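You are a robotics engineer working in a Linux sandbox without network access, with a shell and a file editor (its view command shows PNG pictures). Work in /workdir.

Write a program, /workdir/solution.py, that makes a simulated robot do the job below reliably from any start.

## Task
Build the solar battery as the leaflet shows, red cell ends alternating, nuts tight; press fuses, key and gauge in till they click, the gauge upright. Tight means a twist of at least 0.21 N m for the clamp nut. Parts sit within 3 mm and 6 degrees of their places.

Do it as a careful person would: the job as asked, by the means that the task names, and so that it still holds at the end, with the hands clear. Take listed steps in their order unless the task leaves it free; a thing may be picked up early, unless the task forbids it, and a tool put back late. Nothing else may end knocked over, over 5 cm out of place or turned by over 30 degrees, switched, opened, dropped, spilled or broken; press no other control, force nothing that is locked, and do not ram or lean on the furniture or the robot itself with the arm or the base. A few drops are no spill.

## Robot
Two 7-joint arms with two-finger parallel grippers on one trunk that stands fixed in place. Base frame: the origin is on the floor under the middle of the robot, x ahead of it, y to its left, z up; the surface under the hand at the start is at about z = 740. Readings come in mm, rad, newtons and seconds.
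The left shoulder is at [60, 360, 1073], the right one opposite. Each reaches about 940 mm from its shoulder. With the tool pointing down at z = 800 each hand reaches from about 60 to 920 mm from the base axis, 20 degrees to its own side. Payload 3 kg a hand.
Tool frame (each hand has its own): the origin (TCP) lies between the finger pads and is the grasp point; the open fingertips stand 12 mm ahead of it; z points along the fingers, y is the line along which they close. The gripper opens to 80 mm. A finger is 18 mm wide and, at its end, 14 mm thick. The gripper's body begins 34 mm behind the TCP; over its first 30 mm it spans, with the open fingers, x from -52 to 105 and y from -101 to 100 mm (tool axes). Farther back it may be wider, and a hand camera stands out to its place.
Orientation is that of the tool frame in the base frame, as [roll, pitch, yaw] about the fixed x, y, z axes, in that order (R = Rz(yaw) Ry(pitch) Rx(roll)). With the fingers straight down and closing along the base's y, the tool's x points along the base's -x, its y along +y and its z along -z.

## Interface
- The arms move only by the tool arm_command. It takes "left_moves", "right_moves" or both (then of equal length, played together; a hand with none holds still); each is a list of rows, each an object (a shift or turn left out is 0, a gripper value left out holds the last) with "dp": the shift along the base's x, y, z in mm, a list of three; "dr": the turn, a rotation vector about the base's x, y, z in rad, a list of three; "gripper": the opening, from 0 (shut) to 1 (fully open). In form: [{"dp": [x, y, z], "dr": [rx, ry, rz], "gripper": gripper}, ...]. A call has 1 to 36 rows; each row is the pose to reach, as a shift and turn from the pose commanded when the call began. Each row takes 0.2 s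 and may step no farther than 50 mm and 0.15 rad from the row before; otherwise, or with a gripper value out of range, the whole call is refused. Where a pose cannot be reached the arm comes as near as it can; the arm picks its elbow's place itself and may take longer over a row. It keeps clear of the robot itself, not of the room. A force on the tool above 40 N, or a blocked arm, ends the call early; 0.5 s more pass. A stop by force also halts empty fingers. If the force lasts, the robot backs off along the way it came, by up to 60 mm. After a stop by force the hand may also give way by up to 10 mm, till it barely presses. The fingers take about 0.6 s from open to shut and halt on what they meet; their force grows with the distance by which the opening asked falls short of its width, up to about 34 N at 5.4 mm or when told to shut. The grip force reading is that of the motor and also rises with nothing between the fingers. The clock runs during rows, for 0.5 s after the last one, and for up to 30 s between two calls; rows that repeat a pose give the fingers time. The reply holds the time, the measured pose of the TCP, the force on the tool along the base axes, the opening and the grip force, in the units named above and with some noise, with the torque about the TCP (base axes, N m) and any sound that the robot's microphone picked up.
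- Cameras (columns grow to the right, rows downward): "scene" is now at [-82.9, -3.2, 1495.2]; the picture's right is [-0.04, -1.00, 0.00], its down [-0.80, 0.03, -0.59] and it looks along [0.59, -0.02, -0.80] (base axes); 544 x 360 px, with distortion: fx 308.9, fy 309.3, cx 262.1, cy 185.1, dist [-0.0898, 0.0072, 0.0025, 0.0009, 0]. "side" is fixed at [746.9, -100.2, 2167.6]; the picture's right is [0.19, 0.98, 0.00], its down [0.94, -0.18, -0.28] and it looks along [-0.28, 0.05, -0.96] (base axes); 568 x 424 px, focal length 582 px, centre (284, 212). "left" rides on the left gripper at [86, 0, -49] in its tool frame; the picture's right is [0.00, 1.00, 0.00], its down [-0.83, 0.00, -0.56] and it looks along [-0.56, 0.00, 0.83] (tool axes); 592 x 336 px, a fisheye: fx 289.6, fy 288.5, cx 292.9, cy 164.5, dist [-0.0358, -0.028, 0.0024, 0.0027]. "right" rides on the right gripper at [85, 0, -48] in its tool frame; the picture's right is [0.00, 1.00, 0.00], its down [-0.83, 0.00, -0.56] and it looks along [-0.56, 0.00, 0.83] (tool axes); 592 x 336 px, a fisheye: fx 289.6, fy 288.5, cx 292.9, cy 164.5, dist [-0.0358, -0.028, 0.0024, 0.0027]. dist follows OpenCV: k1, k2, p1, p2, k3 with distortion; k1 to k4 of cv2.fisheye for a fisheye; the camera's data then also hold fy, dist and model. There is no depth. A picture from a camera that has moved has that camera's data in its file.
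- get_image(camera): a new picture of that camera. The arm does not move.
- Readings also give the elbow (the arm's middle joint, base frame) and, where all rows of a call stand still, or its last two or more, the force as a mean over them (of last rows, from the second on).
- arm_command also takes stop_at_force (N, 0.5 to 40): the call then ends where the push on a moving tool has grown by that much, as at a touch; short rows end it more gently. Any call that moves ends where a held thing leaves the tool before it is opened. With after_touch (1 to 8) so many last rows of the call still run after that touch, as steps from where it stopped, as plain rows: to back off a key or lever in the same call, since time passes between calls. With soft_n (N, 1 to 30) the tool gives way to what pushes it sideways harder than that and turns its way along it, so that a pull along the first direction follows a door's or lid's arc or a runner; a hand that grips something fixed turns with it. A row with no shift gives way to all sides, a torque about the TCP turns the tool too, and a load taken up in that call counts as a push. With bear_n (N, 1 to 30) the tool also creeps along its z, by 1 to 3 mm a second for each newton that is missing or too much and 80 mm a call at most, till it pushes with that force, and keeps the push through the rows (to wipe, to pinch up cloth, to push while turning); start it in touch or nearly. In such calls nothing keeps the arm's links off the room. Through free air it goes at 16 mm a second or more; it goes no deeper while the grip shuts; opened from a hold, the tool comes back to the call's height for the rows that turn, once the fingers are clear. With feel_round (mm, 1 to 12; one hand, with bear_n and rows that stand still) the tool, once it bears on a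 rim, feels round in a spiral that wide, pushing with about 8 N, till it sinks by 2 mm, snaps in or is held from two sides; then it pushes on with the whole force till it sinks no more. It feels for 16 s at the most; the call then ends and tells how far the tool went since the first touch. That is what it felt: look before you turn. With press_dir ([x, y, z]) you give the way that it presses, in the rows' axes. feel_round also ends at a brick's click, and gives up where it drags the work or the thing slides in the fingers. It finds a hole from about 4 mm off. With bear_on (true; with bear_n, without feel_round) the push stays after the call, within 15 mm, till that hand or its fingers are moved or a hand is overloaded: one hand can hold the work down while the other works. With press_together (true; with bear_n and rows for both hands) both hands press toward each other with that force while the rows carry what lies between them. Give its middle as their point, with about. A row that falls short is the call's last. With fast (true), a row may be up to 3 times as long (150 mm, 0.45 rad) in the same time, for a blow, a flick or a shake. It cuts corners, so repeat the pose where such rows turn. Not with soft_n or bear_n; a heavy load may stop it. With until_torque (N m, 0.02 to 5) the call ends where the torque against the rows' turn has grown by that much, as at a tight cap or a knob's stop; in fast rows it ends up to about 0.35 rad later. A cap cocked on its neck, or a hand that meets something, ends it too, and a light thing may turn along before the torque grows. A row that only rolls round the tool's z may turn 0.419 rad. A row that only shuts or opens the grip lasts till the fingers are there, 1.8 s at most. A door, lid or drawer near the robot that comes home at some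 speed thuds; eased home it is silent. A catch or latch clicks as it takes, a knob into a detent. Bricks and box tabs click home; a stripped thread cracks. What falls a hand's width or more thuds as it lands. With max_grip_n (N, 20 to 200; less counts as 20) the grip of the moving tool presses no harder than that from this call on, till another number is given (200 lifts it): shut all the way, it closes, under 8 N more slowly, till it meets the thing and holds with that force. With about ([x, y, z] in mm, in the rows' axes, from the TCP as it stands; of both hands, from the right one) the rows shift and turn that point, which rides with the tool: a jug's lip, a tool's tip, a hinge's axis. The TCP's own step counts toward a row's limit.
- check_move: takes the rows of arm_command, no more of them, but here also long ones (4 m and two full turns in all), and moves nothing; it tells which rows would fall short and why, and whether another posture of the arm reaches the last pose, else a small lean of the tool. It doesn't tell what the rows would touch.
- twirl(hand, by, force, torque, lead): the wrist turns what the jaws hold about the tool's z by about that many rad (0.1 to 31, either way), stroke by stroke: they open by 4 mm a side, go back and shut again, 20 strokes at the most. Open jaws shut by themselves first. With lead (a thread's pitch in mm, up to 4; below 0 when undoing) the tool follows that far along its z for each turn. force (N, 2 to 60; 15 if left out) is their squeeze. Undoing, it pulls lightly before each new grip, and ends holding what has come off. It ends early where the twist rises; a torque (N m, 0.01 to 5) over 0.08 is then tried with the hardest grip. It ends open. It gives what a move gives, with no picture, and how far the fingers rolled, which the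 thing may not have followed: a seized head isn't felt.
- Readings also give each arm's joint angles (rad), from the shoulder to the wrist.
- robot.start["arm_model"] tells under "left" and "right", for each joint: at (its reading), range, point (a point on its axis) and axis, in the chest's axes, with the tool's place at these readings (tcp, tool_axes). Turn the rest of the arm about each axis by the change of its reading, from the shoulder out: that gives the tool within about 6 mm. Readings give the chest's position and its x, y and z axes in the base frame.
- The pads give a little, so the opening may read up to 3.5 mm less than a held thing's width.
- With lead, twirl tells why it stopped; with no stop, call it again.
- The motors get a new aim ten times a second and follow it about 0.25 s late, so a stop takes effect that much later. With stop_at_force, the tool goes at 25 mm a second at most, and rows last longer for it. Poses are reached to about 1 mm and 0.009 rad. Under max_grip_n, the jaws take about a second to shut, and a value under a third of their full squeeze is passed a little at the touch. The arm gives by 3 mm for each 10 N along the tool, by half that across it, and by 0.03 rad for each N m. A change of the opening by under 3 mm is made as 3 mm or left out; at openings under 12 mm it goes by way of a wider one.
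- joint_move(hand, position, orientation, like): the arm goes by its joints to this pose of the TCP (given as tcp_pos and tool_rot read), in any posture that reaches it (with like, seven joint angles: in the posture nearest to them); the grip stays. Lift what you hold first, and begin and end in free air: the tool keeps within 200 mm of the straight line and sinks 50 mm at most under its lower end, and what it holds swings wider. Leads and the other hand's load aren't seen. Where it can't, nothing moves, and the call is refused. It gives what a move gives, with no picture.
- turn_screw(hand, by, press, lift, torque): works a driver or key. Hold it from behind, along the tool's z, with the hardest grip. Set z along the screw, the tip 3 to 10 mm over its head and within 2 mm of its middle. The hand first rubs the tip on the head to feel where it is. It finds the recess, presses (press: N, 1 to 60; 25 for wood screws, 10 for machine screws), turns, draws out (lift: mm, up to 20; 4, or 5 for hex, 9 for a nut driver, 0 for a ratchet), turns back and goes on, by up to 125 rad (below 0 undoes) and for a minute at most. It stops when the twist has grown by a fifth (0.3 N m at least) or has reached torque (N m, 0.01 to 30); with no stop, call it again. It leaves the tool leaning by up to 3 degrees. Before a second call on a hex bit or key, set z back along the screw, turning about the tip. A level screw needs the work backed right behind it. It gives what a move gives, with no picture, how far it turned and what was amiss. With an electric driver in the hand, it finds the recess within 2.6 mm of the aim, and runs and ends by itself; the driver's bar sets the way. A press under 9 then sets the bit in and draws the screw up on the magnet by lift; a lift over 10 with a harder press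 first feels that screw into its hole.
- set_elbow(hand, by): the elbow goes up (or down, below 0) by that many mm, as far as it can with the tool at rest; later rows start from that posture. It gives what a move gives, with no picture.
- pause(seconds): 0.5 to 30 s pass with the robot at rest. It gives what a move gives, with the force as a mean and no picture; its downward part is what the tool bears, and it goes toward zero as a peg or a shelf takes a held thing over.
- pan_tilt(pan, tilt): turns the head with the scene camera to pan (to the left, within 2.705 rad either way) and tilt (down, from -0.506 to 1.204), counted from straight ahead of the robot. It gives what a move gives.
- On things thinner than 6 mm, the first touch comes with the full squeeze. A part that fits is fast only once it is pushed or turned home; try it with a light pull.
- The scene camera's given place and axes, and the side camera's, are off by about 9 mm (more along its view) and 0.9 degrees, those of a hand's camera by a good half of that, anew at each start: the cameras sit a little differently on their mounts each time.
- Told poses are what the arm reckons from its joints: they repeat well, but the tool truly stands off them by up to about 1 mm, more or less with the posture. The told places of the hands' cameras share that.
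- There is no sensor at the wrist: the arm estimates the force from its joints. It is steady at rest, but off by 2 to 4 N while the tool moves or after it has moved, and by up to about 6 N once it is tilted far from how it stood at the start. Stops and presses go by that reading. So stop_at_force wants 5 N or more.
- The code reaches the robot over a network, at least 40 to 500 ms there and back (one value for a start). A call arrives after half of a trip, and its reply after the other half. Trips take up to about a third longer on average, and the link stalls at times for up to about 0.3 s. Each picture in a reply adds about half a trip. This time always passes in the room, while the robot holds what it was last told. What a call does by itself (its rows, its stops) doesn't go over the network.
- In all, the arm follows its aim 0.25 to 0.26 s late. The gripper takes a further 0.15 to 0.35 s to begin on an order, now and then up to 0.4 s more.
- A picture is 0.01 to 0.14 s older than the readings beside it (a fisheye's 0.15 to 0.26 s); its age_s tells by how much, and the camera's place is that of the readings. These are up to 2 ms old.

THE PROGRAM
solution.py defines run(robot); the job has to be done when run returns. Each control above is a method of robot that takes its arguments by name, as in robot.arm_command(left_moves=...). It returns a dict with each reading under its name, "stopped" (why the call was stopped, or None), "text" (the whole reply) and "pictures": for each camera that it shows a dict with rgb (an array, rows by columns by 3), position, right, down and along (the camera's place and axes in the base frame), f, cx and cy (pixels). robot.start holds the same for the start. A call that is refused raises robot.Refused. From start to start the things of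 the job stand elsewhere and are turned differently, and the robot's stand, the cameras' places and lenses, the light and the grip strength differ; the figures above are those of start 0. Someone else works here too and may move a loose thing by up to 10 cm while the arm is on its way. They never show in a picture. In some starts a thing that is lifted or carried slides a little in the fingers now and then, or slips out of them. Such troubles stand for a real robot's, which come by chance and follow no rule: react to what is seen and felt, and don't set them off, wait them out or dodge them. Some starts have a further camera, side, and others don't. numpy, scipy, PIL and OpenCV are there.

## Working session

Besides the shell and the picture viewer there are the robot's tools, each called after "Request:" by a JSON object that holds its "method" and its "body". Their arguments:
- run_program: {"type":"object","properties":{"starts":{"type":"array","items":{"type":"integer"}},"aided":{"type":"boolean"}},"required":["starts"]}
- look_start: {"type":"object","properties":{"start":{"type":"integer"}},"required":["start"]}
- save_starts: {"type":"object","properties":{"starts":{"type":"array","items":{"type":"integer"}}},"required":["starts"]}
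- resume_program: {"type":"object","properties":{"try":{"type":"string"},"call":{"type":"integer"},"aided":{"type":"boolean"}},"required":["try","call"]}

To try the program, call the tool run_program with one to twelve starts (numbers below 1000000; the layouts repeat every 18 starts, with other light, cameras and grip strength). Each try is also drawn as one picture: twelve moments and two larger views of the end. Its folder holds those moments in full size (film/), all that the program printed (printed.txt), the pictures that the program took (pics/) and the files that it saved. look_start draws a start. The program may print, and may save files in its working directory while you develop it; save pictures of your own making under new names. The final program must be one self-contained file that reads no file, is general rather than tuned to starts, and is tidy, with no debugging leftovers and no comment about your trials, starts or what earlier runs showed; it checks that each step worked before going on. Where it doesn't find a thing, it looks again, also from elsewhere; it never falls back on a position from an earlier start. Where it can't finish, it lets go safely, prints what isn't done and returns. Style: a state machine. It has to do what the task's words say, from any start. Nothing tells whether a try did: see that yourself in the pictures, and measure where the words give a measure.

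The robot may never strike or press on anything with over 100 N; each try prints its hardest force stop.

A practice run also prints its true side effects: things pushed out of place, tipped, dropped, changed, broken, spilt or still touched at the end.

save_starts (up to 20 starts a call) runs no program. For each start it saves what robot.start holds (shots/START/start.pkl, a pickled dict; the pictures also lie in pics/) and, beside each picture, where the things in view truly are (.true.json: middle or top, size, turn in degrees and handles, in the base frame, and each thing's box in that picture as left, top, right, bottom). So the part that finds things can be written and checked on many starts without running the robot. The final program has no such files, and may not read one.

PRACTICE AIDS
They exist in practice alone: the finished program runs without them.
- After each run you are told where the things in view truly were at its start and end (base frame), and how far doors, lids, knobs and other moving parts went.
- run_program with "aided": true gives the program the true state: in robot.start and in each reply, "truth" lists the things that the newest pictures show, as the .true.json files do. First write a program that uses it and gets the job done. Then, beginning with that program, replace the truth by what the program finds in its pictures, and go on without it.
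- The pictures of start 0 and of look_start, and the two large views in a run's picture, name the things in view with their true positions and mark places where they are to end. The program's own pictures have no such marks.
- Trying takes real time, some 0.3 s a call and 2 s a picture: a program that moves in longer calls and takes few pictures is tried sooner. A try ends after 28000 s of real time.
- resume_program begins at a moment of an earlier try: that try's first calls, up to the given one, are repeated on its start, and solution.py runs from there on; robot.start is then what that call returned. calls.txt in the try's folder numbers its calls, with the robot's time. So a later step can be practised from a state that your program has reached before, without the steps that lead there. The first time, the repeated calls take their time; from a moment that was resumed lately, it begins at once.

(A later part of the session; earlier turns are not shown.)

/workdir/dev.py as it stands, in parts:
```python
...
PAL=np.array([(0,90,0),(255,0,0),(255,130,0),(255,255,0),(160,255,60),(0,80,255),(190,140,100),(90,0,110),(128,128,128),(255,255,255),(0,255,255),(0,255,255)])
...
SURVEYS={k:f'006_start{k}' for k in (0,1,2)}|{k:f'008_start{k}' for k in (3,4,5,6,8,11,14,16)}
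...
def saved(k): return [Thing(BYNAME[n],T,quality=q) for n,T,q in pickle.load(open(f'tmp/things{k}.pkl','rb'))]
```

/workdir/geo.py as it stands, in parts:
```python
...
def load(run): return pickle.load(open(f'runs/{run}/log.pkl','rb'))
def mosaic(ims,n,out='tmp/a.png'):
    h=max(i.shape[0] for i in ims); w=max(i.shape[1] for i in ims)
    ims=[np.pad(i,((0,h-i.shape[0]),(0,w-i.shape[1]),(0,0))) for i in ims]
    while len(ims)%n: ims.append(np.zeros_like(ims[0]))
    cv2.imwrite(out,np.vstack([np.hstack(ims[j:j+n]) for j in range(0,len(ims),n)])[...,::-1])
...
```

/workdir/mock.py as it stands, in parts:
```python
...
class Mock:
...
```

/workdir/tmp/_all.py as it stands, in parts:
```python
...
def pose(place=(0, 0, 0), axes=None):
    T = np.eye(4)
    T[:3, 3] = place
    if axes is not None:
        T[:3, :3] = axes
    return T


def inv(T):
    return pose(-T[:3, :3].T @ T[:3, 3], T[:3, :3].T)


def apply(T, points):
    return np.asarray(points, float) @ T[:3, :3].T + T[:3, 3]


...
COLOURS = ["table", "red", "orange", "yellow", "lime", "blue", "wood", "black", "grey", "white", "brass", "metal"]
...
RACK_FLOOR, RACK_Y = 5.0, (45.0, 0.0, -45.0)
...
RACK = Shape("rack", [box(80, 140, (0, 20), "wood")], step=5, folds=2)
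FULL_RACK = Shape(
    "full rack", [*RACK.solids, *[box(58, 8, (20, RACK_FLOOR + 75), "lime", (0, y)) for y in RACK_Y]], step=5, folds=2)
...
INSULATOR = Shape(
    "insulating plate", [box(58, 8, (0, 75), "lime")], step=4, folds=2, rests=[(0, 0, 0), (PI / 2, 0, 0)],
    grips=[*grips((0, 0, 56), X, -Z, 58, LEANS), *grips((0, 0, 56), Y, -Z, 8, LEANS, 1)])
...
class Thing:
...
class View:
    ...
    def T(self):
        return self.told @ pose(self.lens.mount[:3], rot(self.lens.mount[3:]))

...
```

View /workdir/start0/pics/000_scene.png

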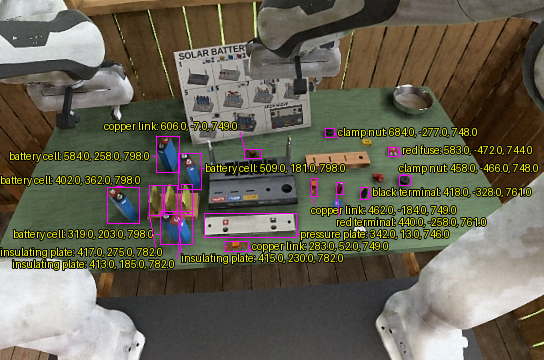

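```bash
cd /workdir; cat dev.py; ls runs; ls runs/008_start3 runs/008_start3/pics | head -70; cat shots/0/pics/*scene*.true.json | head -60
```

```text
import glob,pickle,sys,time
_src=''.join(open(f).read() for f in sorted(glob.glob('/workdir/src/*.py')))
open('/workdir/tmp/_all.py','w').write(_src)
exec(compile(_src,'/workdir/tmp/_all.py','exec'))
from geo import mosaic,lab,grid
np.set_printoptions(precision=2,suppress=True,linewidth=170)
def draw(view,things,scale=2,others=(),crop=None,flip=True):
    im=cv2.resize(np.clip(view.image,0,255).astype(np.uint8),None,fx=scale,fy=scale,interpolation=cv2.INTER_CUBIC)
    allp=[]
    for t in things:
        P=apply(t.T,t.shape.contours(apply(inv(t.T),view.eye))[0])
        P=P[view.sees(P+0.5*unit(view.eye-P),[o for o in list(things)+list(others) if o is not t])]
        uv=(view.project(P)+0.5)*scale-0.5; allp.append(uv)
        for u,v in uv: cv2.circle(im,(int(round(u*4)),int(round(v*4))),3,(255,0,255),-1,cv2.LINE_AA,2)
    if crop is not None:
        c=((view.project(np.array(crop[0],float))+0.5)*scale).astype(int); r=crop[1]
        im=cv2.getRectSubPix(im,(2*r,2*r),(float(c[0]),float(c[1])))
    return np.ascontiguousarray(im[::-1,::-1]) if flip and view.fisheye else im
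PAL=np.array([(0,90,0),(255,0,0),(255,130,0),(255,255,0),(160,255,60),(0,80,255),(190,140,100),(90,0,110),(128,128,128),(255,255,255),(0,255,255),(0,255,255)])
def classes(view):
    c=view.colours[:10]; return (PAL[c.argmax(0)]*(c.max(0)[...,None]/255)).astype(np.uint8)
def tool_of(reply,name):
    return pose(reply[name+'_tcp_pos'],Rotation.from_euler('xyz',reply[name+'_tool_rot']).as_matrix()),reply[name+'_grip_width']
def load_views(run):
    """-> start, lenses, list of (camera, View, call no)"""
    L=pickle.load(open(f'runs/{run}/rec.pkl','rb'))
    lenses={k:Lens() for k in ('left','right','scene','side')}; hands={}; out=[]
    for n,(name,kw,r) in enumerate(L):
        for a in ('left','right'):
            if a+'_tcp_pos' in r: hands[a]=tool_of(r,a)
        for cam,p in (r.get('pictures') or {}).items():
            out.append((cam,View(p,lenses[cam],list(hands.values())),n))
    return L[0][2],lenses,out
def truth(k):
    seen={}
    for f in glob.glob(f'shots/{k}/pics/*.true.json'):
        for t in __import__('json').load(open(f))['things']: seen[(t['name'],tuple(t['centre']))]=t
    return list(seen.values())
import os
SURVEYS={k:f'006_start{k}' for k in (0,1,2)}|{k:f'008_start{k}' for k in (3,4,5,6,8,11,14,16)}
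def survey(k):
    s,lenses,V=load_views(SURVEYS[k]); f=f'tmp/cal{k}.pkl'
    if not os.path.exists(f):
        d={}
        for cam in ('right','left'):
            case=calibrate_on_case(lenses[cam],[v for c,v,n in V if c==cam and n>0][-7:]); d[cam]=(lenses[cam].mount,case.T)
        pickle.dump(d,open(f,'wb'))
    d=pickle.load(open(f,'rb'))
    for cam in d: lenses[cam].mount=d[cam][0]
    views=[v for c,v,n in V if c in d and n>0]
    T=d['right'][1].copy(); T[2,3]=TABLE_Z
    return s,V,views,Thing(CASE,fit(CASE,T,views,STANDING,reaches=(3,2,1.5)))
ALL=[FULL_RACK,CASE,BLOCK,RACK,LEAFLET,KEY,GAUGE,INSULATOR,CELL,LINK,PRESSURE_PLATE,NUT,*FUSES.values(),*TERMINALS.values()]
BYNAME={s.name:s for s in ALL}
def saved(k): return [Thing(BYNAME[n],T,quality=q) for n,T,q in pickle.load(open(f'tmp/things{k}.pkl','rb'))]
002_start0
003_start0
004_start0
005_start0
006_start0
006_start1
006_start2
007_start3
007_start4
007_start5
007_start6
007_start7
007_start8
008_start11
008_start14
008_start16
008_start3
008_start4
008_start5
008_start6
008_start8
runs/008_start3:
calls.txt
film
film.png
pics
printed.txt
rec.pkl
solution.py

runs/008_start3/pics:
000_left.json
000_left.png
000_right.json
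000_right.png
000_scene.json
000_scene.png
000_side.json
000_side.png
003_right.json
003_right.png
006_right.json
006_right.png
008_right.json
008_right.png
011_right.json
011_right.png
013_right.json
013_right.png
015_right.json
015_right.png
018_right.json
018_right.png
020_right.json
020_right.png
021_right.json
021_right.png
024_right.json
024_right.png
025_right.json
025_right.png
027_right.json
027_right.png
031_left.json
031_left.png
033_left.json
033_left.png
036_left.json
036_left.png
038_left.json
038_left.png
040_left.json
040_left.png
043_left.json
043_left.png
045_left.json
045_left.png
048_left.json
048_left.png
049_left.json
049_left.png
051_left.json
051_left.png
052_left.json
052_left.png
055_left.json
055_left.png
058_scene.json
058_scene.png
{"time_s": 0.0, "things": [{"name": "battery cell", "centre": [319.0, 203.0, 798.0], "size": [27.0, 52.0, 117.0], "yaw": -23.0, "tilt": 0, "foot_top_z": [740.0, 857.0], "box": [160, 211, 192, 244]}, {"name": "battery cell", "centre": [402.0, 362.0, 798.0], "size": [27.0, 52.0, 117.0], "yaw": 139.0, "tilt": 0, "foot_top_z": [740.0, 857.0], "box": [107, 187, 139, 223]}, {"name": "battery cell", "centre": [584.0, 258.0, 798.0], "size": [27.0, 52.0, 117.0], "yaw": 74.0, "tilt": 0, "foot_top_z": [740.0, 857.0], "box": [156, 136, 179, 172]}, {"name": "battery cell", "centre": [509.0, 181.0, 798.0], "size": [27.0, 52.0, 117.0], "yaw": -58.0, "tilt": 0, "foot_top_z": [740.0, 857.0], "box": [178, 153, 201, 189]}, {"name": "insulating plate", "centre": [417.0, 275.0, 782.0], "size": [8.0, 58.0, 75.0], "yaw": -92.0, "tilt": 0, "foot_top_z": [745.0, 820.0], "box": [149, 185, 162, 215]}, {"name": "copper link", "centre": [606.0, -7.0, 749.0], "size": [62.0, 15.0, 19.0], "yaw": -133.0, "tilt": 0, "foot_top_z": [740.0, 759.0], "box":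 [244, 149, 261, 158]}, {"name": "insulating plate", "centre": [415.0, 230.0, 782.0], "size": [8.0, 58.0, 75.0], "yaw": -92.0, "tilt": 0, "foot_top_z": [745.0, 820.0], "box": [164, 185, 177, 214]}, {"name": "copper link", "centre": [283.0, 52.0, 749.0], "size": [62.0, 15.0, 19.0], "yaw": 96.0, "tilt": 0, "foot_top_z": [740.0, 759.0], "box": [224, 241, 248, 251]}, {"name": "insulating plate", "centre": [413.0, 185.0, 782.0], "size": [8.0, 58.0, 75.0], "yaw": -92.0, "tilt": 0, "foot_top_z": [745.0, 820.0], "box": [181, 184, 192, 214]}, {"name": "copper link", "centre": [462.0, -184.0, 749.0], "size": [62.0, 15.0, 19.0], "yaw": -8.0, "tilt": 0, "foot_top_z": [740.0, 759.0], "box": [311, 178, 317, 196]}, {"name": "red terminal", "centre": [440.0, -258.0, 761.0], "size": [18.0, 18.0, 43.0], "yaw": -73.0, "tilt": 0, "foot_top_z": [740.0, 783.0], "box": [336, 182, 343, 194]}, {"name": "black terminal", "centre": [418.0, -328.0, 761.0], "size": [18.0, 18.0, 43.0], "yaw": -132.0, "tilt": 0, "foot_top_z": [740.0, 783.0], "box": [360, 187, 368, 199]}, {"name": "pressure plate", "centre": [342.0, 13.0, 746.0], "size": [248.0, 54.0, 12.0], "yaw": -91.0, "tilt": 0, "foot_top_z": [740.0, 752.0], "box": [204, 213, 296, 237]}, {"name": "clamp nut", "centre": [458.0, -466.0, 748.0], "size": [30.0, 30.0, 17.0], "yaw": 126.0, "tilt": 0, "foot_top_z": [740.0, 757.0], "box": [399, 175, 410, 185]}, {"name": "clamp nut", "centre": [684.0, -277.0, 748.0], "size": [30.0, 30.0, 17.0], "yaw": -178.0, "tilt": 0, "foot_top_z": [740.0, 757.0], "box": [325, 128, 334, 137]}, {"name": "red fuse", "centre": [583.0, -472.0, 744.0], "size": [29.0, 9.0, 34.0], "yaw": 82.0, "tilt": 90, "foot_top_z": [740.0, 749.0], "box": [388, 147, 398, 156]}]}
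```

```bash
cd /workdir; export OMP_NUM_THREADS=1 OPENBLAS_NUM_THREADS=1; cat > t8.py <<'E'
from dev import *
from t6split import split
ims=[]
for k in sorted(SURVEYS):
    th=split(saved(k))
    im=np.full((330,560,3),30,np.uint8)
    f=lambda p:np.rint(np.stack([280-(p[:,1]-60)*0.44,320-(p[:,0]-230)*0.44],1)).astype(np.int32)
    for t in th:
        col=dict(zip(COLOURS,PAL.tolist()))[t.shape.colour]
        for w in t.shape.wires: cv2.polylines(im,[cv2.convexHull(f(apply(t.T,w)))],True,col,1)
    cv2.putText(im,str(k),(5,20),0,0.7,(255,255,255))
    ims.append(im)
ims.append(ims[0]*0)
cv2.imwrite('tmp/a.png',np.vstack([np.hstack(ims[i:i+3]) for i in range(0,12,3)])[...,::-1])
E
cat > t6split.py <<'E'
from dev import *
def split(th):
    r=[t for t in th if t.shape is FULL_RACK][0]
    return [t for t in th if t is not r]+[Thing(RACK,r.T)]+[Thing(INSULATOR,r.T@pose([0,y,RACK_FLOOR])) for y in RACK_Y]
E
python3 t8.py; for k in 0 1 2 3 4 5 6 8 11 14 16; do python3 t6.py $k $k | head -1; done 2>&1 | cut -c1-900
```

```text
Still running in the background as job /tmp/bash_jobs.1000/3fe2f5cb0a8d (pid 2697).
```

View /workdir/tmp/a.png

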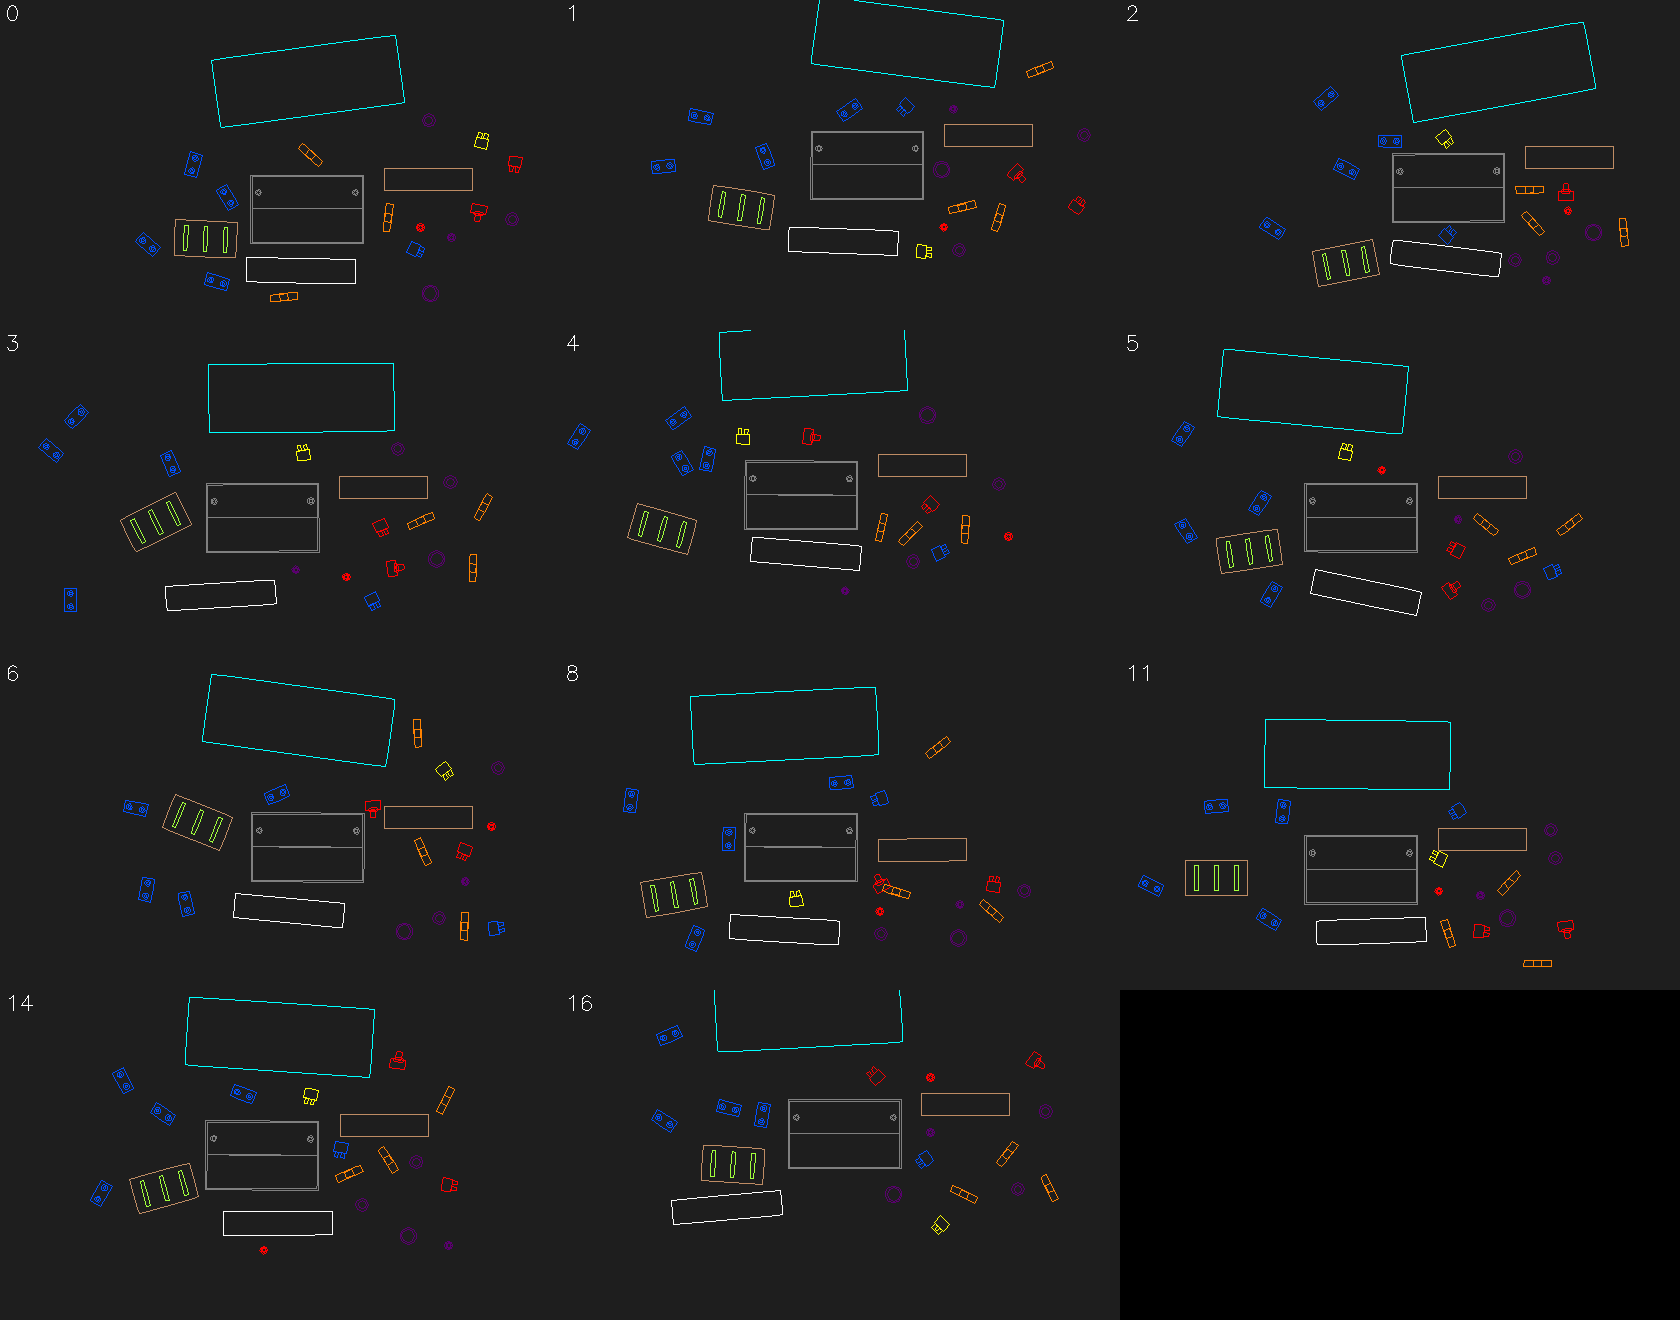

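```bash
cat /tmp/bash_jobs.1000/3fe2f5cb0a8d/stdout; ps aux | grep t6 | head; nproc
```

```text
agent     2747  0.0  0.0   4320  2640 ?        S    18:04   0:00 grep t6
2
```

```bash
sleep 75; cat /tmp/bash_jobs.1000/3fe2f5cb0a8d/stdout
```

```text
0  r> r> r> r> l r [NO PLAN insulating plate lifts 22 sets 8 at [415.29 230.28 782.66]] [NO PLAN insulating plate lifts 8 sets 12 at [413.23 185.33 782.67]] l r l r l [NO PLAN link lifts 10 sets 32 at [ 463.2  -184.56  749.43]] [NO PLAN link lifts 0 sets 40 at [606.3   -8.08 749.42]] r r [NO PLAN pressure plate lifts 0 sets 52 at [343.05  13.53 746.19]] r r
1  r> [NO PLAN blue fuse lifts 0 sets 48 at [714.44 -86.72 744.43]] r> r> r [NO PLAN insulating plate lifts 54 sets 0 at [493.28 329.62 782.3 ]] l [NO PLAN insulating plate lifts 34 sets 12 at [479.15 240.74 782.32]] l r l r l r r l r l l r
2  [red fuse missing] [NO PLAN blue fuse lifts 6 sets 56 at [425.42 -47.54 744.46]] [NO PLAN yellow fuse lifts 4 sets 72 at [642.16 -42.32 744.45]] r> r r r [NO PLAN insulating plate lifts 56 sets 12 at [352.05 228.47 782.42]] l l l r l r r r l r l l
3  r> l> [NO PLAN yellow fuse lifts 4 sets 72 at [679.67   8.45 744.47]] r> r [NO PLAN insulating plate lifts 54 sets 16 at [501.64 383.53 782.42]] l l l l l [NO PLAN cell lifts 56 sets 8 at [761.54 523.79 798.41]] l r r l l l r r
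4  r> r> l> [NO PLAN key lifts 32 sets 16 at [715.08 124.76 750.56]] r [NO PLAN insulating plate lifts 54 sets 16 at [493.84 421.48 782.7 ]] l l l l l l l r l r l [NO PLAN pressure plate lifts 0 sets 52 at [449.9  138.32 745.78]] l r
5  r> r> l> r> l [NO PLAN insulating plate lifts 54 sets 16 at [448.54 448.16 782.55]] l [NO PLAN insulating plate lifts 8 sets 12 at [461.95 359.16 782.54]] l r l [NO PLAN cell lifts 56 sets 8 at [722.21 553.98 798.53]] l l r [NO PLAN red terminal lifts 0 sets 1440 at [639.82 102.2  760.99]] l l l r
6  r> r> r> [NO PLAN key lifts 0 sets 16 at [ 618.84 -150.2   750.58]] l [NO PLAN insulating plate lifts 34 sets 4 at [572.85 206.97 782.48]] l l l r l [NO PLAN cell lifts 56 sets 8 at [621.24 388.77 798.37]] r r [NO PLAN link lifts 4 sets 40 at [ 791.69 -251.57  749.42]] r r [NO PLAN pressure plate lifts 0 sets 52 at [388.73  40.39 746.02]] l r
8  r> r> r> r> l [NO PLAN insulating plate lifts 54 sets 16 at [417.1  482.02 782.55]] l [NO PLAN insulating plate lifts 18 sets 12 at [432.33 393.32 782.53]] l r l r l l r l l r l r
11  r> [NO PLAN blue fuse lifts 0 sets 56 at [613.87 -68.47 744.4 ]] [NO PLAN yellow fuse lifts 0 sets 72 at [508.23 -25.82 744.4 ]] l> l [NO PLAN insulating plate lifts 54 sets 16 at [463.06 433.08 782.49]] l l l r l l l l l l l [NO PLAN pressure plate lifts 0 sets 52 at [341.85 126.61 746.03]] r r
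14  r> [NO PLAN blue fuse lifts 0 sets 48 at [594.36 -76.55 744.54]] [NO PLAN yellow fuse lifts 0 sets 72 at [716.03  -7.76 744.48]] [NO PLAN key lifts 0 sets 16 at [ 798.75 -207.99  750.59]] l [NO PLAN insulating plate lifts 32 sets 0 at [495.87 367.68 782.41]] l l l l l [NO PLAN cell lifts 46 sets 8 at [721.22 144.46 798.5 ]] l r r l l l l r
16  r> r> l> r> r r l [NO PLAN insulating plate lifts 24 sets 12 at [558.36 259.45 782.58]] l l l [NO PLAN cell lifts 46 sets 8 at [854.64 448.96 798.45]] l r r r r l [NO PLAN nut lifts 24 sets 288 at [ 682.19 -406.26  748.46]] r
```

```bash
cd /workdir; export OMP_NUM_THREADS=1 OPENBLAS_NUM_THREADS=1; ls runs/005_start0/pics | grep png | tr '\n' ' '; ls runs/005_start0; cat > t9.py <<'E'
from dev import *
from mock import Mock
m=Mock(0,globals())
for n,a in m.arms.items():
    print(n,a.limits.T,a.joints); print(apply(inv(a.home),a.pivots).round(0)[3:], (a.axes@a.home[:3,:3]).round(2)[3:])
E
python3 t9.py
```

```text
000_left.png 000_right.png 000_scene.png 000_side.png 005_right.png 010_right.png 016_right.png 022_right.png 028_right.png 034_right.png 040_right.png 048_right.png 054_right.png 060_right.png 066_right.png 073_right.png 079_right.png 085_right.png 092_right.png 098_right.png 106_left.png 107_right.png 116_left.png 117_right.png 119_scene.png calls.txt
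corr.pkl
film
film.png
log.pkl
pics
printed.txt
solution.py
left [[-2.86 -1.73 -2.86  0.1  -2.86 -0.58 -3.65]
 [ 2.86  1.73  2.86  3.04  2.86  3.12  2.08]] [ 0.04 -0.48  0.03  2.55  0.01  1.07  0.06]
[[ 464.   29. -318.]
 [  88.    5. -207.]
 [  88.    5. -207.]
 [   0.    0. -100.]] [[-0.07  1.   -0.01]
 [ 0.88  0.05 -0.48]
 [-0.06  1.   -0.  ]
 [-0.   -0.   -1.  ]]
right [[-2.86 -1.73 -2.86  0.1  -2.86 -0.58 -3.65]
 [ 2.86  1.73  2.86  3.04  2.86  3.12  2.08]] [ 0.37 -0.04  0.12  2.16  0.01  1.03  0.48]
[[ 406. -215. -335.]
 [  78.  -41. -207.]
 [  78.  -41. -207.]
 [   0.   -0. -100.]] [[ 0.47  0.88  0.01]
 [-0.76  0.4   0.52]
 [ 0.47  0.88  0.  ]
 [ 0.    0.    1.  ]]
```

View /workdir/runs/005_start0/film.png

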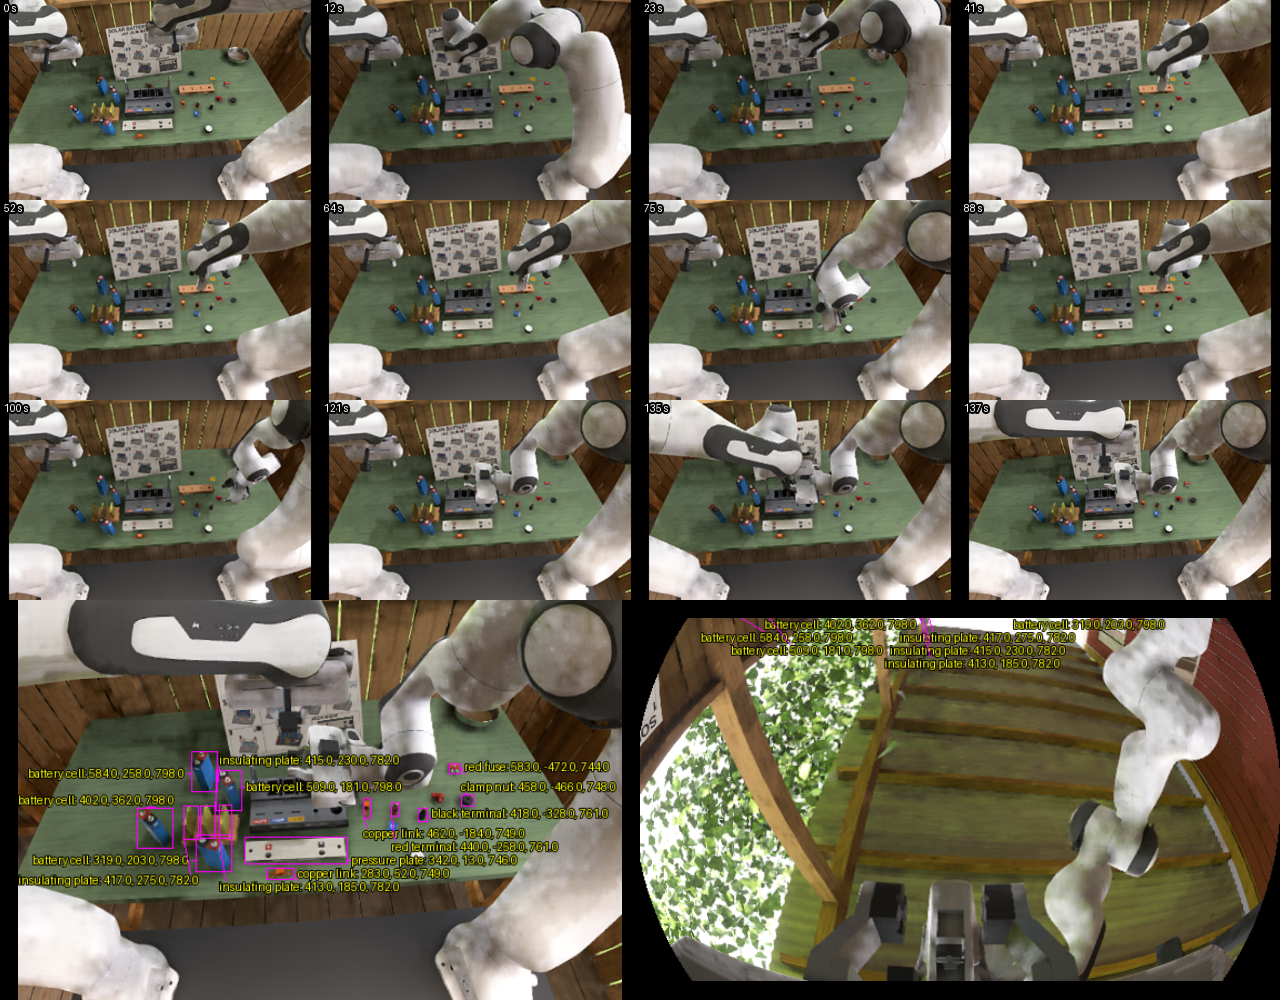

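```bash
cd /workdir; export OMP_NUM_THREADS=1 OPENBLAS_NUM_THREADS=1; cat > t9.py <<'E'
from dev import *
L=pickle.load(open('runs/005_start0/log.pkl','rb'))
print(len(L),type(L[0]),[type(x) for x in L[5]] if not isinstance(L[5],dict) else L[5].keys())
ims=[cv2.imread('runs/005_start0/pics/119_scene.png')[90:230,230:430],cv2.imread('runs/005_start0/pics/000_scene.png')[0:140,0:200]]
a=np.hstack([cv2.resize(i,None,fx=3,fy=3,interpolation=cv2.INTER_CUBIC) for i in ims])
b=np.hstack([cv2.imread('runs/005_start0/pics/106_left.png'),cv2.imread('runs/005_start0/pics/116_left.png')])
cv2.imwrite('tmp/a.png',np.vstack([a[:,:1184],b]))
E
python3 t9.py
```

```text
21 <class 'dict'> dict_keys(['tag', 'cam', 'pic', 'r'])
```

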